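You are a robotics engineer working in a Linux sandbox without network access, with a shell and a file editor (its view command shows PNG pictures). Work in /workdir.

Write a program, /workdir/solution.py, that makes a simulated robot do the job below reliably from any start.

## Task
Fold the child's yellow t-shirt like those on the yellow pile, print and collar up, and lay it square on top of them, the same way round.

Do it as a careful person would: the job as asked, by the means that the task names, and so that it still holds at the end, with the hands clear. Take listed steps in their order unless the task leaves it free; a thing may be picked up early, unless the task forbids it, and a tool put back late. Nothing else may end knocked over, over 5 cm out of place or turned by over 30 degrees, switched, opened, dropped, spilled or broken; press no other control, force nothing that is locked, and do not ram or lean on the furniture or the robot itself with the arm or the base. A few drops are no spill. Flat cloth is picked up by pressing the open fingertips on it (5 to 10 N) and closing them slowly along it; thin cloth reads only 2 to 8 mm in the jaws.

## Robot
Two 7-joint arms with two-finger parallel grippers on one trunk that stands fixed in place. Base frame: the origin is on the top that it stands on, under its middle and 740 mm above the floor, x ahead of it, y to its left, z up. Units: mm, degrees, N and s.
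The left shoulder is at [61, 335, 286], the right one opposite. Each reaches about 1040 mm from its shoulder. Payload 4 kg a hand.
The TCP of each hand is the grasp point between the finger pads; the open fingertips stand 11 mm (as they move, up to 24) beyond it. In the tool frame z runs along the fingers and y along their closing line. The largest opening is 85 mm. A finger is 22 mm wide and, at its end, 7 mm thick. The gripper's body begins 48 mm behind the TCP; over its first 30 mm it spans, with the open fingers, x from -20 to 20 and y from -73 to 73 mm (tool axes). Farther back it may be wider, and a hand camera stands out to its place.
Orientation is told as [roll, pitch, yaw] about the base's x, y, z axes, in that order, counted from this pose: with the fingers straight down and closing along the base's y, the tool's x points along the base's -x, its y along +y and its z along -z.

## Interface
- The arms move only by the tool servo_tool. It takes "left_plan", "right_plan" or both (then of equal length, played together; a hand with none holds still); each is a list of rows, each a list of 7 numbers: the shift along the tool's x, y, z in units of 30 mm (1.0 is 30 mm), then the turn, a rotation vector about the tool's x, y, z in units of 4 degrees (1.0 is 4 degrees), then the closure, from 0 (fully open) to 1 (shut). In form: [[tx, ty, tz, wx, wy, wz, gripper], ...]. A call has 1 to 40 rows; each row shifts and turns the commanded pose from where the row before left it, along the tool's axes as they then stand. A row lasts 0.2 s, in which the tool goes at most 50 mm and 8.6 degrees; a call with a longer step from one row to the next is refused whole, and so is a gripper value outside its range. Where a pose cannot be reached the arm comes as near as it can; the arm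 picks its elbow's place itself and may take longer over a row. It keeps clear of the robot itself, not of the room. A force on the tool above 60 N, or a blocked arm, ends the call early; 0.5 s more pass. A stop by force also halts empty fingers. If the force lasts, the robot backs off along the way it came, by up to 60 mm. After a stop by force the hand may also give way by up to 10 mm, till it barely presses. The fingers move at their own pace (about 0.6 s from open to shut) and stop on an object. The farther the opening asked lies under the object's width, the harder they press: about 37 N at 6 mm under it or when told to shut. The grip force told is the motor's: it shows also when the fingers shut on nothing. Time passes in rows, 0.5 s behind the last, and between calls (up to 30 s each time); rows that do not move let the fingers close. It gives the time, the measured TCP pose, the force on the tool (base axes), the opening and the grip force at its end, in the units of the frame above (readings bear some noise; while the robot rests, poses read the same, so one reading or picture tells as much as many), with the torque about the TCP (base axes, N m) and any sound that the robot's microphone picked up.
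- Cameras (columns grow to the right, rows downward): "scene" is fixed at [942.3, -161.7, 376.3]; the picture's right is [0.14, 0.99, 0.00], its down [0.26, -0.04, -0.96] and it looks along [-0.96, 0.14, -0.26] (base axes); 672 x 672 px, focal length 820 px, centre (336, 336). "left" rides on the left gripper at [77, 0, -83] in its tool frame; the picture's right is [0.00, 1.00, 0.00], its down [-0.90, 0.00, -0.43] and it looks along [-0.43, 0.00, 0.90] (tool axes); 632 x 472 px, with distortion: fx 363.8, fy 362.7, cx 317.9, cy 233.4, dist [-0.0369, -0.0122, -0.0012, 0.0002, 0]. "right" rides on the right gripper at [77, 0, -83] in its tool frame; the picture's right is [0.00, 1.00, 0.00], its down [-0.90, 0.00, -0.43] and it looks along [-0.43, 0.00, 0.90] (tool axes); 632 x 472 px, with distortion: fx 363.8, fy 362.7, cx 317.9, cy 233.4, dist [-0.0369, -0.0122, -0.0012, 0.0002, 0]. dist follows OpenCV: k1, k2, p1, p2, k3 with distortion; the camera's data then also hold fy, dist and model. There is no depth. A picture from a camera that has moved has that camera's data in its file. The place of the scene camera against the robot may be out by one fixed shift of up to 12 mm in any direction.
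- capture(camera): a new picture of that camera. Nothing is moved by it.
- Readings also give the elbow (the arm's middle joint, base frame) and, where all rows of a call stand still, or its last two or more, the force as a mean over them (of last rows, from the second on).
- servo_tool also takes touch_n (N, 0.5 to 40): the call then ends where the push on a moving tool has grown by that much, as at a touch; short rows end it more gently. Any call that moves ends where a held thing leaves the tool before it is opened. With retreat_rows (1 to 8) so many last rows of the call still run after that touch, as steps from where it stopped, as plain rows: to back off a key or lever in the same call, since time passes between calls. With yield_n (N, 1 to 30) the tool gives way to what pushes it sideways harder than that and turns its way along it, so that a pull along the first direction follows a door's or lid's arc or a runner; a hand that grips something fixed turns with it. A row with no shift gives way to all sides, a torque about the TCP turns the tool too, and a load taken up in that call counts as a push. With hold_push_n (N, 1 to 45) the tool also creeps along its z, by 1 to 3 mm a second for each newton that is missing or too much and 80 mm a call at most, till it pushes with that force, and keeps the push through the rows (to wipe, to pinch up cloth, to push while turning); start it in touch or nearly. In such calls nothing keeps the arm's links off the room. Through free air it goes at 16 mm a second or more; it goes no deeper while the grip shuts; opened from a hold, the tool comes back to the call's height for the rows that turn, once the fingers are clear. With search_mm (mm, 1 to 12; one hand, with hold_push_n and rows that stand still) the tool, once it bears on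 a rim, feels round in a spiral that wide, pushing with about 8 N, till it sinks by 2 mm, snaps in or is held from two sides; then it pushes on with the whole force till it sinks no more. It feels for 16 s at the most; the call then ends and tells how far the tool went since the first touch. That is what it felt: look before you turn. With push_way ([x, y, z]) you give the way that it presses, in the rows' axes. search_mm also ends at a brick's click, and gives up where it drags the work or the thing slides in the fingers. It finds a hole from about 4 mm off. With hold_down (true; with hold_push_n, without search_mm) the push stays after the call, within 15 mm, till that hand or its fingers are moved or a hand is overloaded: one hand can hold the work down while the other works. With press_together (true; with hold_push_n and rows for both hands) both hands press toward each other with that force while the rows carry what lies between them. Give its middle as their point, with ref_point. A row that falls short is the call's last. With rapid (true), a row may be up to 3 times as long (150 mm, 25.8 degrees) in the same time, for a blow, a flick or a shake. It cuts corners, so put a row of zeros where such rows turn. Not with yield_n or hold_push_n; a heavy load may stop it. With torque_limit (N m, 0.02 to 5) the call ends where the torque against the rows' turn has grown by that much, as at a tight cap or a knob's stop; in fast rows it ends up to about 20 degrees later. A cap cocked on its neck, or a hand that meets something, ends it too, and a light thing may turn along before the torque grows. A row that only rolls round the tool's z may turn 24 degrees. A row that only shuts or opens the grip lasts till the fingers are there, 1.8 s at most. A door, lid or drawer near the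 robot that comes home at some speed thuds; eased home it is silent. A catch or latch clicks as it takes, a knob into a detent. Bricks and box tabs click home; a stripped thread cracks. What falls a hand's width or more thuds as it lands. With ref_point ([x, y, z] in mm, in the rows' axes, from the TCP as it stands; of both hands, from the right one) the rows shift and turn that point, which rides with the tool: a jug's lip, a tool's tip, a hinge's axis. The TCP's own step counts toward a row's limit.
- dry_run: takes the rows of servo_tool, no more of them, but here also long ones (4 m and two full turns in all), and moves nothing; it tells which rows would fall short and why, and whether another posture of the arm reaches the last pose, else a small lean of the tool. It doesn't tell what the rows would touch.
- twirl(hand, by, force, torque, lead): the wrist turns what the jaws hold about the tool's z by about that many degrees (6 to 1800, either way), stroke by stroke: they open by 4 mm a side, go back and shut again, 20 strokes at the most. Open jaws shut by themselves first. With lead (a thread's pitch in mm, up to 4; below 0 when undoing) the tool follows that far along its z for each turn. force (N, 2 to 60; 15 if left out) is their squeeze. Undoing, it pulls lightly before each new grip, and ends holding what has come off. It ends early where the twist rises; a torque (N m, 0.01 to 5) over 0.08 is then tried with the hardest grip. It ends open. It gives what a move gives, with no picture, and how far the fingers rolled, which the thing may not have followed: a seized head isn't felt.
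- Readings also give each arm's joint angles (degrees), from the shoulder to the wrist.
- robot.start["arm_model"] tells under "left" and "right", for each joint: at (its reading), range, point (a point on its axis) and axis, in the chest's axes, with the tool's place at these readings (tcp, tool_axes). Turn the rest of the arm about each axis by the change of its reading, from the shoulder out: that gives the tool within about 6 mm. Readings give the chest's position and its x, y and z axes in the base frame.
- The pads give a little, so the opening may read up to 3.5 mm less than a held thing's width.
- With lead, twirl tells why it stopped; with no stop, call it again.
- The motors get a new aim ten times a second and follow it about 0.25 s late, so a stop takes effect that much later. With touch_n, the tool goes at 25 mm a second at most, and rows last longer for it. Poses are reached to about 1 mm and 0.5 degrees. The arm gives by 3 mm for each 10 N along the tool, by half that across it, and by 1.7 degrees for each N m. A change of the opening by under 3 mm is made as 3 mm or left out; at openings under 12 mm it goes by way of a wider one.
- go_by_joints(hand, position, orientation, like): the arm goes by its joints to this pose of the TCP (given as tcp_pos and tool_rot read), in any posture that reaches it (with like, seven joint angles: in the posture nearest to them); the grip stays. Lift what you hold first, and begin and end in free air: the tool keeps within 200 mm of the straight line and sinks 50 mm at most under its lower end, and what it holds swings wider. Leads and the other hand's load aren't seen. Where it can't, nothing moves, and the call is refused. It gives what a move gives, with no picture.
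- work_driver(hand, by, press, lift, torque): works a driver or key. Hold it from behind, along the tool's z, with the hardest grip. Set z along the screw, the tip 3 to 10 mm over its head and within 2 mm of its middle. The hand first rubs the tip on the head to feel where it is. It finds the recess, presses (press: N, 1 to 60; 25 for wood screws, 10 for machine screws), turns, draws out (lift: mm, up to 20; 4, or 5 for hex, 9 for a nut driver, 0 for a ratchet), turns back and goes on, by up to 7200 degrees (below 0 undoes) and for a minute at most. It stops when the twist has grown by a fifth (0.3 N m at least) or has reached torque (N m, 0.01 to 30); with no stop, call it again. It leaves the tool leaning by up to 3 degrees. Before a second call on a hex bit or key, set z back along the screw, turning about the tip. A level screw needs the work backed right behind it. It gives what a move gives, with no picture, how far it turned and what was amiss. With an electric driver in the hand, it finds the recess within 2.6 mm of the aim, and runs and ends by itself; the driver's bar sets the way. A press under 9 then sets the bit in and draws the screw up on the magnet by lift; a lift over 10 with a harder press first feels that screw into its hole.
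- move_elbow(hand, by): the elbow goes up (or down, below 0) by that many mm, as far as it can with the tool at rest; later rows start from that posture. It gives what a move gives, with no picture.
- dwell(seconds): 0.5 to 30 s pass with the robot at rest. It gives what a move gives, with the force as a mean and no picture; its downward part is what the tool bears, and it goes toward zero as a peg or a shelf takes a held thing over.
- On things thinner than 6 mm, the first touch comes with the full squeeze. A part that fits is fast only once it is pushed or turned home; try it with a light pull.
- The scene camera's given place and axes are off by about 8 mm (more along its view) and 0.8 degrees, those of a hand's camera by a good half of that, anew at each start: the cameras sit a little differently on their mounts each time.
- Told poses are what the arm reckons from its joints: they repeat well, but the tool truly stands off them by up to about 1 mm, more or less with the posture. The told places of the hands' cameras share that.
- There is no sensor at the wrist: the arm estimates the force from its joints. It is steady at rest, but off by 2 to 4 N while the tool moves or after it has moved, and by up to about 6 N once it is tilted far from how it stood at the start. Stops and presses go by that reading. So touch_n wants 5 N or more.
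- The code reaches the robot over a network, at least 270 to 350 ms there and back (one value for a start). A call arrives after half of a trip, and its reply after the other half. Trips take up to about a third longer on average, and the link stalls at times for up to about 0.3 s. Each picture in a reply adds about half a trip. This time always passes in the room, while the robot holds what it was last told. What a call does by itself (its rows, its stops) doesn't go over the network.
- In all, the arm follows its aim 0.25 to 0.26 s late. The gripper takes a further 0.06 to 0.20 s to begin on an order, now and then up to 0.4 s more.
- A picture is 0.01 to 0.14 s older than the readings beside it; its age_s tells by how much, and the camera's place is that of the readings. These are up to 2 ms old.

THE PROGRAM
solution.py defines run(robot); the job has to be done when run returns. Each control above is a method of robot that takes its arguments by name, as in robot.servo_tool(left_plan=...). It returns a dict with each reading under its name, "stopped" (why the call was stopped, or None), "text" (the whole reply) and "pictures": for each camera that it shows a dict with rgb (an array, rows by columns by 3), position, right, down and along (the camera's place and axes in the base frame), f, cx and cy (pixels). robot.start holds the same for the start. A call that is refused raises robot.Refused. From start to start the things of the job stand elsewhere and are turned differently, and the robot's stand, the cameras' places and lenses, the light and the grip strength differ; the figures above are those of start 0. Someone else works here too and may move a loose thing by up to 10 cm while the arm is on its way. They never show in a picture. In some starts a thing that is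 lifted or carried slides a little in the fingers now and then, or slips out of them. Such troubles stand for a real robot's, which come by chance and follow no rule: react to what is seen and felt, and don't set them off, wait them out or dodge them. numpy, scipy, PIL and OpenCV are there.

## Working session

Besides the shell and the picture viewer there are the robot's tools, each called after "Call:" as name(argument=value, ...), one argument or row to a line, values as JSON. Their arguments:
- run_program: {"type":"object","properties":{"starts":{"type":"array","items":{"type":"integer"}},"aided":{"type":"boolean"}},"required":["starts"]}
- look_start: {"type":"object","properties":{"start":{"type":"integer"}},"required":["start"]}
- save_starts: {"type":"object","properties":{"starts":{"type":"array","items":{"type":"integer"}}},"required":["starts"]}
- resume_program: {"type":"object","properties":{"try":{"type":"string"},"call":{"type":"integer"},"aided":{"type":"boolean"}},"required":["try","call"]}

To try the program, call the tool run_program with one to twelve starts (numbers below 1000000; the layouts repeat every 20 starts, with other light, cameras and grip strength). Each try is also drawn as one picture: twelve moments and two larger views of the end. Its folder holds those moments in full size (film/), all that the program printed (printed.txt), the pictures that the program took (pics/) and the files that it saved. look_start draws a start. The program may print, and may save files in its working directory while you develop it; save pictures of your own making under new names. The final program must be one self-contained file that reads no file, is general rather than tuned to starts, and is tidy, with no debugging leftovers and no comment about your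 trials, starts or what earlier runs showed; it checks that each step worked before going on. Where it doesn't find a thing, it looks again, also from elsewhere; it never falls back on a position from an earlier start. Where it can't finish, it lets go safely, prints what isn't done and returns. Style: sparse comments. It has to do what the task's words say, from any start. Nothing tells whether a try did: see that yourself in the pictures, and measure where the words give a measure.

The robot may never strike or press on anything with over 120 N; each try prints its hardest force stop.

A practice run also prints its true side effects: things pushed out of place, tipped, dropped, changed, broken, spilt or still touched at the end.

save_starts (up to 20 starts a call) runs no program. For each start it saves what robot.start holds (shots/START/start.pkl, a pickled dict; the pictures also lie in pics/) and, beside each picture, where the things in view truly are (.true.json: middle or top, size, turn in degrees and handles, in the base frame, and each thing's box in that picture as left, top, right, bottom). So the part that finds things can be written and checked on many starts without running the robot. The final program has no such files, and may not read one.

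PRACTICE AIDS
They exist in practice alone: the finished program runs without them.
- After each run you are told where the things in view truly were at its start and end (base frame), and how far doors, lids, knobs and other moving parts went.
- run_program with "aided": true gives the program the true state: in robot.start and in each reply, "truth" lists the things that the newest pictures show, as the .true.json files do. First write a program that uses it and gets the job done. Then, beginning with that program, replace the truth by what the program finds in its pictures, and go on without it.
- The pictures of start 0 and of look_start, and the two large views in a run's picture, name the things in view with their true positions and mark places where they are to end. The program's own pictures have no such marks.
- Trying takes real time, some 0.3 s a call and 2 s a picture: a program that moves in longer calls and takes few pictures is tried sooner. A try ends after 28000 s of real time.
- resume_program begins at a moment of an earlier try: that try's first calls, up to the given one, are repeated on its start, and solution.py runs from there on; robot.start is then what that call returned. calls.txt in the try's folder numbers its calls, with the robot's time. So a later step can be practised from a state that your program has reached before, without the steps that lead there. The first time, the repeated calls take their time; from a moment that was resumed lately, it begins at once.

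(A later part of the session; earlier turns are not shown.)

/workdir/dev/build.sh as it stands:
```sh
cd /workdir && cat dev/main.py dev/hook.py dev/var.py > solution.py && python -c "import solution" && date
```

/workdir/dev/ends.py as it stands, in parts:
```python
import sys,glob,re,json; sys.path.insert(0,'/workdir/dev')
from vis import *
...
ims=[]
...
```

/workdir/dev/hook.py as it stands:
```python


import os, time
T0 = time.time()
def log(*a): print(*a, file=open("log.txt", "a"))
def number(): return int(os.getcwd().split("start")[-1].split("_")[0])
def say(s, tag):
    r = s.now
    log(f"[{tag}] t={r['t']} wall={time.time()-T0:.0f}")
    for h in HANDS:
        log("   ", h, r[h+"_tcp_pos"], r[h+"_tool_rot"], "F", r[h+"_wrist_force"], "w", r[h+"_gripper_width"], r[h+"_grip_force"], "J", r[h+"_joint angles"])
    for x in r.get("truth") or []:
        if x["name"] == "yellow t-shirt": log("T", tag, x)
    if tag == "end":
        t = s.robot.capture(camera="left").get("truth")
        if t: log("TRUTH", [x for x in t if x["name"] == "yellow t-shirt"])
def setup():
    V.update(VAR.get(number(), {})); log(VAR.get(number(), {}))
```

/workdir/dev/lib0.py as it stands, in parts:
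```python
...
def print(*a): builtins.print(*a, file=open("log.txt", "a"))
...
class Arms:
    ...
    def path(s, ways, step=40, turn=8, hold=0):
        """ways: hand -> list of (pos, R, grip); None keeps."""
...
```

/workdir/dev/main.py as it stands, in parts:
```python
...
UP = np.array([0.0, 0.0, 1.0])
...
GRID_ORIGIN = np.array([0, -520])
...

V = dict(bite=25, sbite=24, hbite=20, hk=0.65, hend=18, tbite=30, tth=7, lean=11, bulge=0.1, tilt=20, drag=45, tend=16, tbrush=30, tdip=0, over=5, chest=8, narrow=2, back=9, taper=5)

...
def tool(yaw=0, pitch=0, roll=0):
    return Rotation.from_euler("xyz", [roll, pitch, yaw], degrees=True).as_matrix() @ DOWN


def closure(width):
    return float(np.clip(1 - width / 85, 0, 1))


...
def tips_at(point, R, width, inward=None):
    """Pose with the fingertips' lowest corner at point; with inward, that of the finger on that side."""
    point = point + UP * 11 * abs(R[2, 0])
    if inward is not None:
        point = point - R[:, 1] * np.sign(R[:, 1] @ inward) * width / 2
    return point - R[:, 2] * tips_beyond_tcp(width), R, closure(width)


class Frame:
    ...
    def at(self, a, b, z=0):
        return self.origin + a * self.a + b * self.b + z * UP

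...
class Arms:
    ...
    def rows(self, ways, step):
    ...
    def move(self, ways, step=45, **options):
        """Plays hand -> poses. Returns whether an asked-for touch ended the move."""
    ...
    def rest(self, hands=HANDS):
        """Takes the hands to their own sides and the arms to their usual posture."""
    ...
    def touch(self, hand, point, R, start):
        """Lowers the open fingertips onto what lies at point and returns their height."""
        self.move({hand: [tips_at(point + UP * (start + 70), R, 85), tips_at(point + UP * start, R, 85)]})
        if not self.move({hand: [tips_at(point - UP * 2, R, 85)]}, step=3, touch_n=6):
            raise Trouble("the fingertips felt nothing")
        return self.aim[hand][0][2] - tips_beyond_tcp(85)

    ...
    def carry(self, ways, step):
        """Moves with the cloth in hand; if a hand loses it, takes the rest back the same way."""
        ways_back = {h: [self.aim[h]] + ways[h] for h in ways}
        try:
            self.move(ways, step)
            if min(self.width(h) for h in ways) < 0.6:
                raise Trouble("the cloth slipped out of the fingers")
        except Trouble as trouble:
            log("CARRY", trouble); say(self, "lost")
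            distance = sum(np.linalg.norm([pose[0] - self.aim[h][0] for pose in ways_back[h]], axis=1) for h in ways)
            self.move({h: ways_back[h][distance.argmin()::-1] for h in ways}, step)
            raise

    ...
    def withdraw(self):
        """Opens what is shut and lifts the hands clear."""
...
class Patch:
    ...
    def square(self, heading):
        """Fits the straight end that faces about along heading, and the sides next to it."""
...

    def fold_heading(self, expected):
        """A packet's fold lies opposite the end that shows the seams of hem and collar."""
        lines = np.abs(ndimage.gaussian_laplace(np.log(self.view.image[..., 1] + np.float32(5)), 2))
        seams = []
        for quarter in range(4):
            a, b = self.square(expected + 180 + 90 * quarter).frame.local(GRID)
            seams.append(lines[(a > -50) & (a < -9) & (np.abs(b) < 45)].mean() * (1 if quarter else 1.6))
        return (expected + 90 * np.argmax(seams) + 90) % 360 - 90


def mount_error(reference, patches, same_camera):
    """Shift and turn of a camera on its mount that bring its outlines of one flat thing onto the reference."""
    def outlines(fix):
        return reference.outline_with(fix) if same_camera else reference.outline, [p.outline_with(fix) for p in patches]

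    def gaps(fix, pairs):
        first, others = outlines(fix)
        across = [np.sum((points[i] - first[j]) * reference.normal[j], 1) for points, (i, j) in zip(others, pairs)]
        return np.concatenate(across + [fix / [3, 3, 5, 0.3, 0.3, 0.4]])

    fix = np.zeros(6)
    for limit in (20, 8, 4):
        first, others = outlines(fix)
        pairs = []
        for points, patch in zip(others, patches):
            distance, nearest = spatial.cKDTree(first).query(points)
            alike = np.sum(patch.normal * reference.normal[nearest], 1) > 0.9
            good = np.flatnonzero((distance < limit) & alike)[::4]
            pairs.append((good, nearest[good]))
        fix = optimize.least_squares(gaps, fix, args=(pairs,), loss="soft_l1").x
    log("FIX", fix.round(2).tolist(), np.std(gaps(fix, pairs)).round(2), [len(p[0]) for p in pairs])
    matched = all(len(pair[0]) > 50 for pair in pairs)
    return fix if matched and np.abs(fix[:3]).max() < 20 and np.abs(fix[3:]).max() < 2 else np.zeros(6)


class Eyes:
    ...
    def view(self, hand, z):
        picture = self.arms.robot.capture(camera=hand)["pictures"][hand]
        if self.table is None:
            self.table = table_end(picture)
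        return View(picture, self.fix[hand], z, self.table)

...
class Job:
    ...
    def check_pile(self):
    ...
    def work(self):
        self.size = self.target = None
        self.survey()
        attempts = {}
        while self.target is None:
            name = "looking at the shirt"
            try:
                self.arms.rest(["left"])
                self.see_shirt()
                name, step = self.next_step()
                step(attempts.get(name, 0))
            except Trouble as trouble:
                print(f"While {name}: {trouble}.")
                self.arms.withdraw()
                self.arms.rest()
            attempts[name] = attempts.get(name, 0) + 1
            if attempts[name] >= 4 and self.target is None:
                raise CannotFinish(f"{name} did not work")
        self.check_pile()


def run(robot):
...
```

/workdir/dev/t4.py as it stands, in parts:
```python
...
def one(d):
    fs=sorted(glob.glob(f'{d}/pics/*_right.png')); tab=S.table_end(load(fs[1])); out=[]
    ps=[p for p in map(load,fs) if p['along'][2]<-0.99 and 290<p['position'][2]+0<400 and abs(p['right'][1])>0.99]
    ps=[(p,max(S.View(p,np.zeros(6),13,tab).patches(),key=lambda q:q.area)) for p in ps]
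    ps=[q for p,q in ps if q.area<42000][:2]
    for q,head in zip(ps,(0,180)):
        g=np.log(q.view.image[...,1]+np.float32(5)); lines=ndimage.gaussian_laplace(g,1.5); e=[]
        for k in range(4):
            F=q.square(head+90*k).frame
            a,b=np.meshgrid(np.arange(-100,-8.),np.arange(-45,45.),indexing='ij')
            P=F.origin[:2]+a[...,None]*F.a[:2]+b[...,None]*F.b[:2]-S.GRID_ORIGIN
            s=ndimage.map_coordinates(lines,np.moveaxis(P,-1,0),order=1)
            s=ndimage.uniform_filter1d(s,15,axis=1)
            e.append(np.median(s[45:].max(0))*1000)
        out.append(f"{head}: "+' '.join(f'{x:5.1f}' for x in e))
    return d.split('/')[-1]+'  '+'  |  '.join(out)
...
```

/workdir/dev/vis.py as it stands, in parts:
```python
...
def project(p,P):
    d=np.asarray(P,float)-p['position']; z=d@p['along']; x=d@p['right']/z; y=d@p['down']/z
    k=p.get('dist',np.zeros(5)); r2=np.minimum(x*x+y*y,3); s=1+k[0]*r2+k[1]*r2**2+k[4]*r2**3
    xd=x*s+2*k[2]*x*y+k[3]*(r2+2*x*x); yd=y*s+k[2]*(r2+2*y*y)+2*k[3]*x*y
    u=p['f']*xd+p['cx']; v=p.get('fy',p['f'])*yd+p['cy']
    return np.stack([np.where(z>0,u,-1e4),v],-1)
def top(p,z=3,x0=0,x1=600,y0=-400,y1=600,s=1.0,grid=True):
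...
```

View /workdir/runs/013_start13/film.png

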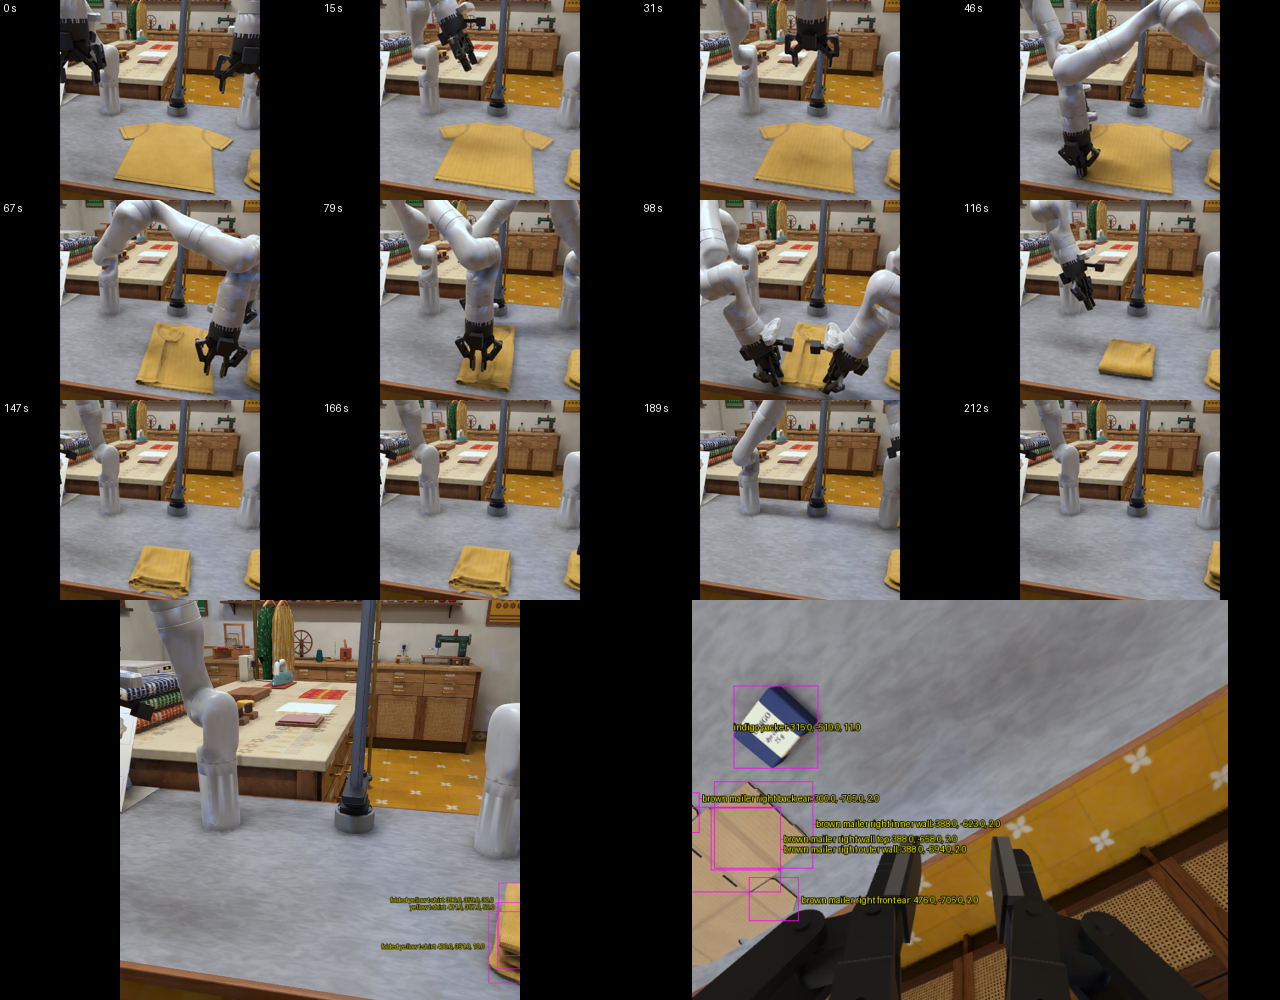

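```bash
cd /workdir && python - <<'E'
s=open('dev/main.py').read()
i=s.index('    def fold_heading'); j=s.index('def mount_error')
s=s[:i]+'''    def seam_at(self, heading):
        """Strength of the darkest line that runs along the end that faces heading."""
        F = self.square(heading).frame
        a, b = np.mgrid[-55:-8, -45:45]
        cells = (F.at(a[..., None], b[..., None])[..., :2] - GRID_ORIGIN).transpose(2, 0, 1)
        lines = ndimage.gaussian_laplace(np.log(self.view.image[..., 1] + np.float32(5)), 1.5)
        return np.median(ndimage.uniform_filter1d(ndimage.map_coordinates(lines, cells, order=1), 15).max(0))

    def fold_heading(self, expected):
        """A packet's fold is the end without the seams of hem and collar."""
        turned = self.seam_at(expected) > max(0.01, 3 * self.seam_at(expected + 180))
        return (expected + 180 * turned + 90) % 360 - 90


'''+s[j:]
s=s.replace('taper=5)','taper=8, drop=None, nudge=None)')
s=s.replace('''        try:
            self.move(ways, step)
            if min(''','''        ways = sabotage(ways)
        try:
            self.move(ways, step)
            if min(''')
s=s.replace('''        self.check_pile()
''','''        self.check_pile()
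        extras(self)
''')
open('dev/main.py','w').write(s)
h=open('dev/hook.py').read()
h+='''CARRIES = [0]
def sabotage(ways):
    CARRIES[0] += 1
    if V["drop"] and V["drop"][0] == CARRIES[0]:
        _, hands, share = V["drop"]
        ways = dict(ways)
        for h in hands:
            k = int(len(ways[h]) * share)
            ways[h] = ways[h][:k] + [(p[0], p[1], closure(20)) for p in ways[h][k:k + 2]]
        n = min(len(w) for w in ways.values())
        ways = {h: w[:n] + [(w[n - 1][0], w[n - 1][1], V.get("x", 1.0))] * 4 for h, w in ways.items()}
        for h in hands: ways[h] = ways[h][:n] + [(ways[h][n - 1][0], ways[h][n - 1][1], closure(20))] * 3 + [(ways[h][n - 1][0], ways[h][n - 1][1], 1.0)]
    return ways
def extras(job):
    arms, G = job.arms, job.target
    if V["nudge"]:
        da, db, dy = V["nudge"]
        R = tool(G.yaw)
        z = arms.touch("left", G.origin, R, 90) - 1
        arms.move({"left": [tips_at(G.origin + UP * z, R, 85), tips_at(G.at(da, db, z), tool(G.yaw + dy), 85)]}, step=4)
        say(arms, "nudged")
        arms.withdraw(); job.check_pile()
        log("ALL", arms.robot.capture(camera="left").get("truth"))
    arms.rest(["left"])
    arms.move({"right": [(G.at(-20, -230, 110), tool(G.yaw - 90, -25), 0.0)]})
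    arms.robot.capture(camera="right")
    arms.move({"right": [(G.at(-20, -300, 240), tool(G.yaw - 45, 0), 0.0)]})
'''
open('dev/hook.py','w').write(h)
E
python - <<'E'
import numpy as np,sys
sys.path.insert(0,'/workdir')
from scipy.spatial.transform import Rotation
D=np.diag([-1.,1,-1])
for yaw,p in((-90,-25),(90,-25),(-90,80),(90,-35)):
    R=Rotation.from_euler('xyz',[0,p,yaw],degrees=True).as_matrix()@D
    print(yaw,p,(R@[-0.43,0,0.9]).round(2),(R@[77,0,-83]).round())
E
```

```text
-90 -25 [ 0.   -0.77 -0.63] [ -0. 105.  43.]
90 -25 [ 0.    0.77 -0.63] [  -0. -105.   43.]
-90 80 [-0.    0.81 -0.58] [  0. -68.  90.]
90 -35 [ 0.    0.87 -0.49] [  -0. -111.   24.]
```

```bash
cd /workdir && sed -i 's/G.at(-20, -230, 110), tool(G.yaw - 90, -25), 0.0)\]/G.at(-60, -260, 200), tool(G.yaw - 70, 40), 0.0), (G.at(-60, -170, 75), tool(G.yaw - 70, 80), 0.0)]/' dev/hook.py && cat > dev/var.py <<'E'
VAR = {2: dict(nudge=(0, -12, 0)), 11: dict(nudge=(-12, 0, 0)), 17: dict(nudge=(0, 0, 6)),
       20: dict(drop=(1, ["right"], 0.5)), 21: dict(drop=(1, ["left"], 0.5)), 22: dict(drop=(2, ["left"], 0.8)),
       23: dict(drop=(3, ["right"], 0.35)), 24: dict(drop=(3, ["left"], 0.65)), 25: dict(drop=(3, ["left", "right"], 0.6)),
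       26: dict(drop=(4, ["right"], 0.15)), 27: dict(drop=(4, ["left"], 0.5)), 29: dict(drop=(5, ["left"], 0.5))}
E
sh dev/build.sh
```

```text
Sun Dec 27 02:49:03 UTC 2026
```

Call:
run_program(
  starts=[2,11,17,20,21,22,23,24,25,26,27,29],
  aided=true,
)

```text
start 2: the program ran to its end; ended at 231 s after 98 calls; force stops 0; side effects: none; picture: runs/014_start2/film.png
truly, at the start (base frame, mm): yellow t-shirt middle [255.0, 10.0, 2.0], its own corners (two of the hem, then the upper outer ends) [[460.0, 161.0, 2.0], [460.0, -141.0, 3.0], [154.0, -220.0, 3.0], [154.0, 240.0, 3.0]], the middle of its top edge [75.0, 10.0, 2.0], 100% lying open; folded yellow t-shirt middle [357.0, 339.0, 30.0], turned 88.0 degrees; folded yellow t-shirt middle [363.0, 333.0, 10.0], turned 85.0 degrees
truly, at the end (base frame, mm): yellow t-shirt middle [367.0, 336.0, 52.0], its own corners (two of the hem, then the upper outer ends) [[274.0, 325.0, 49.0], [296.0, 392.0, 54.0], [331.0, 297.0, 56.0], [326.0, 368.0, 57.0]], the middle of its top edge [268.0, 337.0, 48.0], 28% lying open; folded yellow t-shirt middle [357.0, 339.0, 30.0], turned 88.0 degrees; folded yellow t-shirt middle [363.0, 333.0, 10.0], turned 85.0 degrees; indigo packet middle [265.0, -510.0, 11.0], turned 98.0 degrees; brown mailer right inner wall middle [338.0, -623.0, 2.0], turned to 0.0 degrees (shut 90.0, open 0.0); brown mailer right wall top middle [338.0, -658.0, 2.0], turned to 0.0 degrees (shut 90.0, open 0.0); brown mailer right front ear middle [426.0, -705.0, 2.0], turned to -0.0 degrees (shut 90.0, open 0.0); brown mailer right outer wall middle [338.0, -694.0, 2.0], turned to -0.0 degrees (shut 90.0, open 0.0)
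truly, parts that move: brown mailer right inner wall turns from 90 (shut) to 0 (open) degrees: 0 at the start, 0 to 0 on the way, 0 at the end; brown mailer right wall top turns from 90 (shut) to 0 (open) degrees: 0 at the start, 0 to 0 on the way, 0 at the end; brown mailer right front ear turns from 90 (shut) to 0 (open) degrees: -0 at the start, -0 to -0 on the way, -0 at the end; brown mailer right outer wall turns from 90 (shut) to 0 (open) degrees: -0 at the start, -0 to -0 on the way, -0 at the end
The shirt lies folded on the pile.

start 11: the program ran to its end; ended at 260 s after 98 calls; force stops 0; side effects: none; picture: runs/014_start11/film.png
truly, at the start (base frame, mm): yellow t-shirt middle [255.0, 110.0, 2.0], its own corners (two of the hem, then the upper outer ends) [[460.0, 261.0, 2.0], [460.0, -41.0, 3.0], [154.0, -120.0, 3.0], [154.0, 340.0, 3.0]], the middle of its top edge [75.0, 110.0, 2.0], 100% lying open; folded yellow t-shirt middle [351.0, 400.0, 30.0], turned 93.0 degrees; folded yellow t-shirt middle [357.0, 394.0, 10.0], turned 90.0 degrees
truly, at the end (base frame, mm): yellow t-shirt middle [358.0, 400.0, 51.0], its own corners (two of the hem, then the upper outer ends) [[282.0, 362.0, 47.0], [281.0, 428.0, 47.0], [300.0, 368.0, 55.0], [312.0, 436.0, 52.0]], the middle of its top edge [255.0, 380.0, 42.0], 30% lying open; folded yellow t-shirt middle [351.0, 400.0, 30.0], turned 93.0 degrees; folded yellow t-shirt middle [357.0, 394.0, 10.0], turned 90.0 degrees; indigo packet middle [265.0, -410.0, 11.0], turned 98.0 degrees; brown mailer right inner wall middle [338.0, -523.0, 2.0], turned to 0.0 degrees (shut 90.0, open 0.0); brown mailer right wall top middle [338.0, -558.0, 2.0], turned to 0.0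 degrees (shut 90.0, open 0.0); brown mailer right front ear middle [426.0, -605.0, 2.0], turned to -0.0 degrees (shut 90.0, open 0.0); brown mailer right outer wall middle [338.0, -594.0, 2.0], turned to -0.0 degrees (shut 90.0, open 0.0); brown mailer right back ear middle [250.0, -605.0, 2.0], turned to 0.0 degrees (shut 90.0, open 0.0); brown mailer front wall middle [427.0, -720.0, 2.0], turned to 0.0 degrees (shut 90.0, open 0.0); brown mailer middle [338.0, -720.0, 2.0], turned 90.0 degrees
truly, parts that move: brown mailer right inner wall turns from 90 (shut) to 0 (open) degrees: 0 at the start, 0 to 0 on the way, 0 at the end; brown mailer right front ear turns from 90 (shut) to 0 (open) degrees: -0 at the start, -0 to -0 on the way, -0 at the end; brown mailer right outer wall turns from 90 (shut) to 0 (open) degrees: -0 at the start, -0 to -0 on the way, -0 at the end; brown mailer front wall turns from 90 (shut) to 0 (open) degrees: 0 at the start, 0 to 0 on the way, 0 at the end; brown mailer right wall top turns from 90 (shut) to 0 (open) degrees: 0 at the start, 0 to 0 on the way, 0 at the end; brown mailer right back ear turns from 90 (shut) to 0 (open) degrees: 0 at the start, 0 to 0 on the way, 0 at the end
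The shirt lies folded on the pile.

start 17: the program ran to its end; ended at 230 s after 98 calls; force stops 0; side effects: none; picture: runs/014_start17/film.png
truly, at the start (base frame, mm): yellow t-shirt middle [255.0, 10.0, 2.0], its own corners (two of the hem, then the upper outer ends) [[460.0, 161.0, 2.0], [460.0, -141.0, 3.0], [154.0, -220.0, 3.0], [154.0, 240.0, 3.0]], the middle of its top edge [75.0, 10.0, 2.0], 100% lying open; folded yellow t-shirt middle [364.0, 332.0, 30.0], turned 86.0 degrees; folded yellow t-shirt middle [369.0, 326.0, 10.0], turned 83.0 degrees
truly, at the end (base frame, mm): yellow t-shirt middle [378.0, 328.0, 52.0], its own corners (two of the hem, then the upper outer ends) [[290.0, 303.0, 46.0], [301.0, 359.0, 49.0], [341.0, 287.0, 56.0], [334.0, 365.0, 51.0]], the middle of its top edge [277.0, 333.0, 42.0], 28% lying open; folded yellow t-shirt middle [364.0, 332.0, 30.0], turned 86.0 degrees; folded yellow t-shirt middle [369.0, 326.0, 10.0], turned 83.0 degrees; indigo packet middle [265.0, -510.0, 11.0], turned 98.0 degrees; brown mailer right inner wall middle [338.0, -623.0, 2.0], turned to 0.0 degrees (shut 90.0, open 0.0); brown mailer right wall top middle [338.0, -658.0, 2.0], turned to 0.0 degrees (shut 90.0, open 0.0); brown mailer right front ear middle [426.0, -705.0, 2.0], turned to -0.0 degrees (shut 90.0, open 0.0); brown mailer right outer wall middle [338.0, -694.0, 2.0], turned to -0.0 degrees (shut 90.0, open 0.0)
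truly, parts that move: brown mailer right inner wall turns from 90 (shut) to 0 (open) degrees: 0 at the start, 0 to 0 on the way, 0 at the end; brown mailer right wall top turns from 90 (shut) to 0 (open) degrees: 0 at the start, 0 to 0 on the way, 0 at the end; brown mailer right front ear turns from 90 (shut) to 0 (open) degrees: -0 at the start, -0 to -0 on the way, -0 at the end; brown mailer right outer wall turns from 90 (shut) to 0 (open) degrees: -0 at the start, -0 to -0 on the way, -0 at the end
The shirt lies folded on the pile.

start 20: the program ran to its end; ended at 257 s after 104 calls; force stops 0; side effects: none; picture: runs/014_start20/film.png
truly, at the start (base frame, mm): yellow t-shirt middle [255.0, -40.0, 2.0], its own corners (two of the hem, then the upper outer ends) [[460.0, 111.0, 2.0], [460.0, -191.0, 3.0], [154.0, -270.0, 3.0], [154.0, 190.0, 3.0]], the middle of its top edge [75.0, -40.0, 2.0], 100% lying open; folded yellow t-shirt middle [367.0, 256.0, 30.0], turned 89.0 degrees; folded yellow t-shirt middle [372.0, 250.0, 10.0], turned 86.0 degrees
truly, at the end (base frame, mm): yellow t-shirt middle [375.0, 260.0, 53.0], its own corners (two of the hem, then the upper outer ends) [[293.0, 225.0, 45.0], [304.0, 300.0, 47.0], [333.0, 331.0, 69.0], [333.0, 305.0, 55.0]], the middle of its top edge [269.0, 256.0, 42.0], 30% lying open; folded yellow t-shirt middle [367.0, 256.0, 30.0], turned 89.0 degrees; folded yellow t-shirt middle [373.0, 250.0, 10.0], turned 86.0 degrees; indigo packet middle [265.0, -560.0, 11.0], turned 98.0 degrees; brown mailer right inner wall middle [338.0, -673.0, 2.0], turned to 0.0 degrees (shut 90.0, open 0.0); brown mailer right wall top middle [338.0, -708.0, 2.0], turned to 0.0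 degrees (shut 90.0, open 0.0)
truly, parts that move: brown mailer right inner wall turns from 90 (shut) to 0 (open) degrees: 0 at the start, 0 to 0 on the way, 0 at the end; brown mailer right wall top turns from 90 (shut) to 0 (open) degrees: 0 at the start, 0 to 0 on the way, 0 at the end
While folding the right side in: the cloth slipped out of the fingers.
The shirt lies folded on the pile.

start 21: the program ran to its end; ended at 87 s after 38 calls; force stops 0; side effects: none; picture: runs/014_start21/film.png
truly, at the start (base frame, mm): yellow t-shirt middle [315.0, -4.0, 2.0], its own corners (two of the hem, then the upper outer ends) [[518.0, 150.0, 2.0], [523.0, -151.0, 3.0], [218.0, -236.0, 3.0], [210.0, 224.0, 3.0]], the middle of its top edge [135.0, -7.0, 2.0], 100% lying open; folded yellow t-shirt middle [305.0, 425.0, 30.0], turned 76.0 degrees; folded yellow t-shirt middle [310.0, 418.0, 10.0], turned 73.0 degrees
truly, at the end (base frame, mm): yellow t-shirt middle [317.0, -5.0, 3.0], its own corners (two of the hem, then the upper outer ends) [[518.0, 149.0, 2.0], [497.0, -77.0, 16.0], [221.0, -223.0, 6.0], [210.0, 221.0, 2.0]], the middle of its top edge [139.0, -12.0, 2.0], 100% lying open; folded yellow t-shirt middle [305.0, 425.0, 30.0], turned 76.0 degrees; folded yellow t-shirt middle [310.0, 418.0, 10.0], turned 73.0 degrees; indigo packet middle [315.0, -460.0, 11.0], turned 98.0 degrees; brown mailer right inner wall middle [388.0, -573.0, 2.0], turned to 0.0 degrees (shut 90.0, open 0.0); brown mailer right wall top middle [388.0, -608.0, 2.0], turned to 0.0 degrees (shut 90.0, open 0.0); brown mailer right outer wall middle [388.0, -644.0, 2.0], turned to -0.0 degrees (shut 90.0, open 0.0); brown mailer right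 front ear middle [476.0, -655.0, 2.0], turned to -0.0 degrees (shut 90.0, open 0.0); brown mailer right back ear middle [300.0, -655.0, 2.0], turned to 0.0 degrees (shut 90.0, open 0.0)
truly, parts that move: brown mailer right inner wall turns from 90 (shut) to 0 (open) degrees: 0 at the start, 0 to 0 on the way, 0 at the end; brown mailer right wall top turns from 90 (shut) to 0 (open) degrees: 0 at the start, 0 to 0 on the way, 0 at the end; brown mailer right outer wall turns from 90 (shut) to 0 (open) degrees: -0 at the start, -0 to -0 on the way, -0 at the end; brown mailer right front ear turns from 90 (shut) to 0 (open) degrees: -0 at the start, -0 to -0 on the way, -0 at the end; brown mailer right back ear turns from 90 (shut) to 0 (open) degrees: 0 at the start, 0 to 0 on the way, 0 at the end
While folding the right side in: the cloth slipped out of the fingers.
While folding the right side in: a pose was out of reach.
Not done: the shirt is not folded square on the pile, as a pose was out of reach.

start 22: the program ran to its end; ended at 170 s after 78 calls; force stops 0; side effects: none; picture: runs/014_start22/film.png
truly, at the start (base frame, mm): yellow t-shirt middle [255.0, 10.0, 2.0], its own corners (two of the hem, then the upper outer ends) [[460.0, 161.0, 2.0], [460.0, -141.0, 3.0], [154.0, -220.0, 3.0], [154.0, 240.0, 3.0]], the middle of its top edge [75.0, 10.0, 2.0], 100% lying open; folded yellow t-shirt middle [357.0, 339.0, 30.0], turned 88.0 degrees; folded yellow t-shirt middle [363.0, 333.0, 10.0], turned 85.0 degrees
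truly, at the end (base frame, mm): yellow t-shirt middle [260.0, -2.0, 8.0], its own corners (two of the hem, then the upper outer ends) [[458.0, -14.0, 19.0], [453.0, -28.0, 14.0], [162.0, 40.0, 11.0], [192.0, -31.0, 16.0]], the middle of its top edge [81.0, 3.0, 2.0], 46% lying open; folded yellow t-shirt middle [357.0, 339.0, 30.0], turned 88.0 degrees; folded yellow t-shirt middle [363.0, 333.0, 10.0], turned 85.0 degrees; indigo packet middle [265.0, -510.0, 11.0], turned 98.0 degrees; brown mailer right inner wall middle [338.0, -623.0, 2.0], turned to 0.0 degrees (shut 90.0, open 0.0); brown mailer right wall top middle [338.0, -658.0, 2.0], turned to 0.0 degrees (shut 90.0, open 0.0); brown mailer right front ear middle [426.0, -705.0, 2.0], turned to -0.0 degrees (shut 90.0, open 0.0); brown mailer right outer wall middle [338.0, -694.0, 2.0], turned to -0.0 degrees (shut 90.0, open 0.0)
truly, parts that move: brown mailer right inner wall turns from 90 (shut) to 0 (open) degrees: 0 at the start, 0 to 0 on the way, 0 at the end; brown mailer right wall top turns from 90 (shut) to 0 (open) degrees: 0 at the start, 0 to 0 on the way, 0 at the end; brown mailer right front ear turns from 90 (shut) to 0 (open) degrees: -0 at the start, -0 to -0 on the way, -0 at the end; brown mailer right outer wall turns from 90 (shut) to 0 (open) degrees: -0 at the start, -0 to -0 on the way, -0 at the end
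While folding the left side in: the cloth slipped out of the fingers.
Not done: the shirt is not folded square on the pile, as folding the left side in did not work.

start 23: the program ran to its end; ended at 265 s after 100 calls; force stops 0; side effects: none; picture: runs/014_start23/film.png
truly, at the start (base frame, mm): yellow t-shirt middle [255.0, 10.0, 2.0], its own corners (two of the hem, then the upper outer ends) [[460.0, 161.0, 2.0], [460.0, -141.0, 3.0], [154.0, -220.0, 3.0], [154.0, 240.0, 3.0]], the middle of its top edge [75.0, 10.0, 2.0], 100% lying open; folded yellow t-shirt middle [282.0, 363.0, 30.0], turned 103.0 degrees; folded yellow t-shirt middle [289.0, 359.0, 10.0], turned 100.0 degrees
truly, at the end (base frame, mm): yellow t-shirt middle [395.0, -20.0, 9.0], its own corners (two of the hem, then the upper outer ends) [[330.0, 140.0, 5.0], [404.0, 128.0, 17.0], [330.0, -48.0, 11.0], [400.0, -129.0, 17.0]], the middle of its top edge [316.0, -144.0, 2.0], 41% lying open; folded yellow t-shirt middle [282.0, 363.0, 30.0], turned 103.0 degrees; folded yellow t-shirt middle [289.0, 359.0, 10.0], turned 100.0 degrees; indigo packet middle [265.0, -510.0, 11.0], turned 98.0 degrees; brown mailer right inner wall middle [338.0, -623.0, 2.0], turned to 0.0 degrees (shut 90.0, open 0.0); brown mailer right wall top middle [338.0, -658.0, 2.0], turned to 0.0 degrees (shut 90.0, open 0.0); brown mailer right front ear middle [426.0, -705.0, 2.0], turned to -0.0 degrees (shut 90.0, open 0.0); brown mailer right outer wall middle [338.0, -694.0, 2.0], turned to -0.0 degrees (shut 90.0, open 0.0)
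truly, parts that move: brown mailer right inner wall turns from 90 (shut) to 0 (open) degrees: 0 at the start, 0 to 0 on the way, 0 at the end; brown mailer right wall top turns from 90 (shut) to 0 (open) degrees: 0 at the start, 0 to 0 on the way, 0 at the end; brown mailer right front ear turns from 90 (shut) to 0 (open) degrees: -0 at the start, -0 to -0 on the way, -0 at the end; brown mailer right outer wall turns from 90 (shut) to 0 (open) degrees: -0 at the start, -0 to -0 on the way, -0 at the end
While folding the hem up: the cloth slipped out of the fingers.
While folding the left side in: a pose was out of reach.
While folding the left side in: a pose was out of reach.
While folding the left side in: a pose was out of reach.
Not done: the shirt is not folded square on the pile, as folding the left side in did not work.

start 24: the program ran to its end; ended at 385 s after 166 calls; force stops 0; side effects: none; picture: runs/014_start24/film.png
truly, at the start (base frame, mm): yellow t-shirt middle [255.0, 10.0, 2.0], its own corners (two of the hem, then the upper outer ends) [[460.0, 161.0, 2.0], [460.0, -141.0, 3.0], [154.0, -220.0, 3.0], [154.0, 240.0, 3.0]], the middle of its top edge [75.0, 10.0, 2.0], 100% lying open; folded yellow t-shirt middle [361.0, 334.0, 30.0], turned 98.0 degrees; folded yellow t-shirt middle [368.0, 329.0, 10.0], turned 96.0 degrees
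truly, at the end (base frame, mm): yellow t-shirt middle [364.0, 325.0, 42.0], its own corners (two of the hem, then the upper outer ends) [[358.0, 353.0, 42.0], [462.0, 386.0, 5.0], [248.0, 393.0, 1.0], [285.0, 270.0, 42.0]], the middle of its top edge [265.0, 219.0, 2.0], 45% lying open; folded yellow t-shirt middle [361.0, 334.0, 30.0], turned 98.0 degrees; indigo packet middle [265.0, -510.0, 11.0], turned 98.0 degrees; brown mailer right inner wall middle [338.0, -623.0, 2.0], turned to 0.0 degrees (shut 90.0, open 0.0); brown mailer right wall top middle [338.0, -658.0, 2.0], turned to 0.0 degrees (shut 90.0, open 0.0); brown mailer right front ear middle [426.0, -705.0, 2.0], turned to -0.0 degrees (shut 90.0, open 0.0); brown mailer right outer wall middle [338.0, -694.0, 2.0], turned to -0.0 degrees (shut 90.0, open 0.0)
truly, parts that move: brown mailer right inner wall turns from 90 (shut) to 0 (open) degrees: 0 at the start, 0 to 0 on the way, 0 at the end; brown mailer right outer wall turns from 90 (shut) to 0 (open) degrees: -0 at the start, -0 to -0 on the way, -0 at the end; brown mailer right wall top turns from 90 (shut) to 0 (open) degrees: 0 at the start, 0 to 0 on the way, 0 at the end; brown mailer right front ear turns from 90 (shut) to 0 (open) degrees: -0 at the start, -0 to -0 on the way, -0 at the end
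While folding the hem up: the cloth slipped out of the fingers.
While laying it on the pile: the fingers did not catch the cloth's edge.
While laying it on the pile: the fingers did not catch the cloth's edge.
While laying it on the pile: the fingers did not catch the cloth's edge.
Not done: the shirt is not folded square on the pile, as the shirt lies on the pile, but 64 mm past its edge.

start 25: the program ran to its end; ended at 248 s after 103 calls; force stops 0; side effects: none; picture: runs/014_start25/film.png
truly, at the start (base frame, mm): yellow t-shirt middle [255.0, 10.0, 2.0], its own corners (two of the hem, then the upper outer ends) [[460.0, 161.0, 2.0], [460.0, -141.0, 3.0], [154.0, -220.0, 3.0], [154.0, 240.0, 3.0]], the middle of its top edge [75.0, 10.0, 2.0], 100% lying open; folded yellow t-shirt middle [283.0, 353.0, 30.0], turned 100.0 degrees; folded yellow t-shirt middle [290.0, 349.0, 10.0], turned 97.0 degrees
truly, at the end (base frame, mm): yellow t-shirt middle [271.0, 348.0, 47.0], its own corners (two of the hem, then the upper outer ends) [[291.0, 310.0, 45.0], [284.0, 412.0, 50.0], [180.0, 315.0, 49.0], [172.0, 332.0, 30.0]], the middle of its top edge [146.0, 326.0, 6.0], 39% lying open; folded yellow t-shirt middle [283.0, 353.0, 30.0], turned 100.0 degrees; folded yellow t-shirt middle [290.0, 349.0, 10.0], turned 97.0 degrees; indigo packet middle [265.0, -510.0, 11.0], turned 98.0 degrees; brown mailer right inner wall middle [338.0, -623.0, 2.0], turned to 0.0 degrees (shut 90.0, open 0.0); brown mailer right wall top middle [338.0, -658.0, 2.0], turned to 0.0 degrees (shut 90.0, open 0.0); brown mailer right front ear middle [426.0, -705.0, 2.0], turned to -0.0 degrees (shut 90.0, open 0.0); brown mailer right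 outer wall middle [338.0, -694.0, 2.0], turned to -0.0 degrees (shut 90.0, open 0.0)
truly, parts that move: brown mailer right inner wall turns from 90 (shut) to 0 (open) degrees: 0 at the start, 0 to 0 on the way, 0 at the end; brown mailer right wall top turns from 90 (shut) to 0 (open) degrees: 0 at the start, 0 to 0 on the way, 0 at the end; brown mailer right front ear turns from 90 (shut) to 0 (open) degrees: -0 at the start, -0 to -0 on the way, -0 at the end; brown mailer right outer wall turns from 90 (shut) to 0 (open) degrees: -0 at the start, -0 to -0 on the way, -0 at the end
While folding the hem up: the cloth slipped out of the fingers.
Not done: the shirt is not folded square on the pile, as the shirt lies on the pile, but 38 mm past its edge.

start 26: the program ran to its end; ended at 313 s after 128 calls; force stops 0; side effects: none; picture: runs/014_start26/film.png
truly, at the start (base frame, mm): yellow t-shirt middle [319.0, -50.0, 2.0], its own corners (two of the hem, then the upper outer ends) [[534.0, 87.0, 2.0], [513.0, -214.0, 3.0], [203.0, -272.0, 3.0], [234.0, 187.0, 3.0]], the middle of its top edge [140.0, -37.0, 2.0], 100% lying open; folded yellow t-shirt middle [394.0, 356.0, 30.0], turned 68.0 degrees; folded yellow t-shirt middle [398.0, 349.0, 10.0], turned 66.0 degrees
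truly, at the end (base frame, mm): yellow t-shirt middle [391.0, 349.0, 55.0], its own corners (two of the hem, then the upper outer ends) [[321.0, 341.0, 46.0], [342.0, 403.0, 46.0], [316.0, 340.0, 57.0], [345.0, 401.0, 49.0]], the middle of its top edge [287.0, 382.0, 29.0], 28% lying open; folded yellow t-shirt middle [395.0, 356.0, 30.0], turned 68.0 degrees; folded yellow t-shirt middle [398.0, 349.0, 10.0], turned 66.0 degrees; indigo packet middle [315.0, -510.0, 11.0], turned 98.0 degrees; brown mailer right inner wall middle [388.0, -623.0, 2.0], turned to 0.0 degrees (shut 90.0, open 0.0); brown mailer right wall top middle [388.0, -658.0, 2.0], turned to 0.0 degrees (shut 90.0, open 0.0); brown mailer right outer wall middle [388.0, -694.0, 2.0], turned to -0.0 degrees (shut 90.0, open 0.0); brown mailer right front ear middle [476.0, -705.0, 2.0], turned to -0.0 degrees (shut 90.0, open 0.0); brown mailer right back ear middle [300.0, -705.0, 2.0], turned to 0.0 degrees (shut 90.0, open 0.0)
truly, parts that move: brown mailer right inner wall turns from 90 (shut) to 0 (open) degrees: 0 at the start, 0 to 0 on the way, 0 at the end; brown mailer right wall top turns from 90 (shut) to 0 (open) degrees: 0 at the start, 0 to 0 on the way, 0 at the end; brown mailer right outer wall turns from 90 (shut) to 0 (open) degrees: -0 at the start, -0 to -0 on the way, -0 at the end; brown mailer right front ear turns from 90 (shut) to 0 (open) degrees: -0 at the start, -0 to -0 on the way, -0 at the end; brown mailer right back ear turns from 90 (shut) to 0 (open) degrees: 0 at the start, 0 to 0 on the way, 0 at the end
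While laying it on the pile: the cloth slipped out of the fingers.
While laying it on the pile: the fingers did not catch the cloth's edge.
The shirt lies folded on the pile.

start 27: the program ran to its end; ended at 373 s after 146 calls; force stops 0; side effects: none; picture: runs/014_start27/film.png
truly, at the start (base frame, mm): yellow t-shirt middle [340.0, 2.0, 2.0], its own corners (two of the hem, then the upper outer ends) [[546.0, 151.0, 2.0], [544.0, -150.0, 3.0], [237.0, -227.0, 3.0], [241.0, 233.0, 3.0]], the middle of its top edge [160.0, 4.0, 2.0], 100% lying open; folded yellow t-shirt middle [416.0, 368.0, 30.0], turned 99.0 degrees; folded yellow t-shirt middle [423.0, 364.0, 10.0], turned 97.0 degrees
truly, at the end (base frame, mm): yellow t-shirt middle [423.0, 372.0, 56.0], its own corners (two of the hem, then the upper outer ends) [[316.0, 309.0, 51.0], [385.0, 446.0, 43.0], [473.0, 468.0, 58.0], [471.0, 426.0, 52.0]], the middle of its top edge [309.0, 364.0, 42.0], 28% lying open; folded yellow t-shirt middle [417.0, 369.0, 30.0], turned 99.0 degrees; folded yellow t-shirt middle [424.0, 364.0, 10.0], turned 97.0 degrees; indigo packet middle [315.0, -460.0, 11.0], turned 98.0 degrees; brown mailer right inner wall middle [388.0, -573.0, 2.0], turned to 0.0 degrees (shut 90.0, open 0.0); brown mailer right wall top middle [388.0, -608.0, 2.0], turned to 0.0 degrees (shut 90.0, open 0.0); brown mailer right outer wall middle [388.0, -644.0, 2.0], turned to -0.0 degrees (shut 90.0, open 0.0); brown mailer right front ear middle [476.0, -655.0, 2.0], turned to -0.0 degrees (shut 90.0, open 0.0); brown mailer right back ear middle [300.0, -655.0, 2.0], turned to 0.0 degrees (shut 90.0, open 0.0)
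truly, parts that move: brown mailer right inner wall turns from 90 (shut) to 0 (open) degrees: 0 at the start, 0 to 0 on the way, 0 at the end; brown mailer right wall top turns from 90 (shut) to 0 (open) degrees: 0 at the start, 0 to 0 on the way, 0 at the end; brown mailer right outer wall turns from 90 (shut) to 0 (open) degrees: -0 at the start, -0 to -0 on the way, -0 at the end; brown mailer right front ear turns from 90 (shut) to 0 (open) degrees: -0 at the start, -0 to -0 on the way, -0 at the end; brown mailer right back ear turns from 90 (shut) to 0 (open) degrees: 0 at the start, 0 to 0 on the way, 0 at the end
While laying it on the pile: the cloth slipped out of the fingers.
While laying it on the pile: the fingers did not catch the cloth's edge.
The shirt lies folded on the pile.

start 29: the program ran to its end; ended at 208 s after 86 calls; force stops 0; side effects: none; picture: runs/014_start29/film.png
truly, at the start (base frame, mm): yellow t-shirt middle [255.0, 10.0, 2.0], its own corners (two of the hem, then the upper outer ends) [[460.0, 161.0, 2.0], [460.0, -141.0, 3.0], [154.0, -220.0, 3.0], [154.0, 240.0, 3.0]], the middle of its top edge [75.0, 10.0, 2.0], 100% lying open; folded yellow t-shirt middle [359.0, 349.0, 30.0], turned 102.0 degrees; folded yellow t-shirt middle [367.0, 344.0, 10.0], turned 99.0 degrees
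truly, at the end (base frame, mm): yellow t-shirt middle [303.0, 335.0, 49.0], its own corners (two of the hem, then the upper outer ends) [[250.0, 295.0, 8.0], [232.0, 353.0, 25.0], [280.0, 290.0, 54.0], [254.0, 363.0, 57.0]], the middle of its top edge [222.0, 333.0, 3.0], 26% lying open; folded yellow t-shirt middle [360.0, 349.0, 30.0], turned 102.0 degrees; folded yellow t-shirt middle [367.0, 344.0, 10.0], turned 99.0 degrees; indigo packet middle [265.0, -510.0, 11.0], turned 98.0 degrees; brown mailer right inner wall middle [338.0, -623.0, 2.0], turned to 0.0 degrees (shut 90.0, open 0.0); brown mailer right wall top middle [338.0, -658.0, 2.0], turned to 0.0 degrees (shut 90.0, open 0.0); brown mailer right front ear middle [426.0, -705.0, 2.0], turned to -0.0 degrees (shut 90.0, open 0.0); brown mailer right outer wall middle [338.0, -694.0, 2.0], turned to -0.0 degrees (shut 90.0, open 0.0)
truly, parts that move: brown mailer right inner wall turns from 90 (shut) to 0 (open) degrees: 0 at the start, 0 to 0 on the way, 0 at the end; brown mailer right wall top turns from 90 (shut) to 0 (open) degrees: 0 at the start, 0 to 0 on the way, 0 at the end; brown mailer right front ear turns from 90 (shut) to 0 (open) degrees: -0 at the start, -0 to -0 on the way, -0 at the end; brown mailer right outer wall turns from 90 (shut) to 0 (open) degrees: -0 at the start, -0 to -0 on the way, -0 at the end
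Not done: the shirt is not folded square on the pile, as the shirt lies on the pile, but 49 mm past its edge.
```

```bash
cd /workdir && cat > dev/seen.py <<'E'
import sys,glob; sys.path.insert(0,'/workdir/dev')
from vis import *
# the straight-down right-hand looks of each try, from the k-th on
out,n=sys.argv[1],int(sys.argv[2]); rows=[]
for arg in sys.argv[3:]:
    d,k=arg.split(':'); ims=[]
    ps=[p for p in map(load,sorted(glob.glob(f'{d}/pics/*_right.png'))[4:]) if p['along'][2]<-0.995 and p['position'][2]>340 and p['right'][1]>0.995]
    for p in ps[int(k):int(k)+n]:
        im=top(p,8,30,600,p['position'][1]-270,p['position'][1]+270,0.5,False)[:285,:270]
        cv2.putText(im,d.split('start')[-1],(2,14),0,0.5,(255,0,0),1); ims.append(im)
    while len(ims)<n: ims.append(np.zeros((285,270,3),np.uint8))
    rows.append(np.hstack(ims))
if len(rows)%2: rows.append(rows[0]*0)
cv2.imwrite(out,np.vstack([np.hstack(rows[i:i+2]) for i in range(0,len(rows),2)])[:,:,::-1],[1,88])
E
R=runs/014_start; python dev/seen.py v/a.jpg 3 ${R}20:1 ${R}21:1 ${R}22:2 ${R}23:3 ${R}24:3 ${R}25:3 ${R}26:4 ${R}27:4; python dev/ends.py v/b.jpg 4 1.1 ${R}{2,11,17,20,25,26,27,29}; grep -h -E "^BEYOND|^T (end|nudged)" ${R}{2,11,17}/log.txt | cut -c1-110;  grep -h -E "row [0-9]+:" ${R}{21,23}/log.txt | cut -c1-200
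```

```text
T end {'name': 'yellow t-shirt', 'centre': [368.0, 339.0, 53.0], 'corners': [[285.0, 427.0, 56.0], [273.0, 254
BEYOND [10.  6.  6. 11.]
T nudged {'name': 'yellow t-shirt', 'centre': [367.0, 335.0, 51.0], 'corners': [[297.0, 429.0, 52.0], [272.0, 
T end {'name': 'yellow t-shirt', 'centre': [367.0, 336.0, 52.0], 'corners': [[284.0, 420.0, 57.0], [272.0, 250
BEYOND [ 9.  7.  3. 12.]
T end {'name': 'yellow t-shirt', 'centre': [363.0, 400.0, 51.0], 'corners': [[448.0, 483.0, 55.0], [265.0, 488
BEYOND [14. 11.  9. 13.]
T nudged {'name': 'yellow t-shirt', 'centre': [358.0, 400.0, 50.0], 'corners': [[439.0, 484.0, 61.0], [261.0, 
T end {'name': 'yellow t-shirt', 'centre': [358.0, 400.0, 51.0], 'corners': [[441.0, 484.0, 58.0], [260.0, 486
BEYOND [10. 16.  8. 14.]
T end {'name': 'yellow t-shirt', 'centre': [379.0, 328.0, 53.0], 'corners': [[289.0, 420.0, 54.0], [279.0, 247
BEYOND [14.  2. -1. 13.]
T nudged {'name': 'yellow t-shirt', 'centre': [378.0, 328.0, 51.0], 'corners': [[284.0, 414.0, 59.0], [285.0, 
T end {'name': 'yellow t-shirt', 'centre': [378.0, 328.0, 52.0], 'corners': [[285.0, 417.0, 55.0], [279.0, 246
BEYOND [13.  3.  1. 14.]
left hand out of reach, approached as far as the arm can: row 12 (row 12: the arm would meet the other arm; short by 7.0 mm and 0.0 degrees)
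left hand out of reach, approached as far as the arm can: row 1 (row 1: the arm would meet the other arm; short by 38.0 mm and 0.0 degrees)
left hand out of reach, approached as far as the arm can: row 16 (row 16: joint 6, 7 at its end (1 is at the shoulder); short by 9.0 mm and 4.0 degrees)
right hand out of reach, approached as far as the arm can: row 8 (row 8: joint 6 at its end (1 is at the shoulder); short by 11.0 mm and 1.0 degrees)
left hand out of reach, approached as far as the arm can: row 16 (row 16: joint 6, 7 at its end (1 is at the shoulder); short by 7.0 mm and 3.0 degrees)
left hand out of reach, approached as far as the arm can: row 16 (row 16: joint 6, 7 at its end (1 is at the shoulder); short by 7.0 mm and 3.0 degrees)
```

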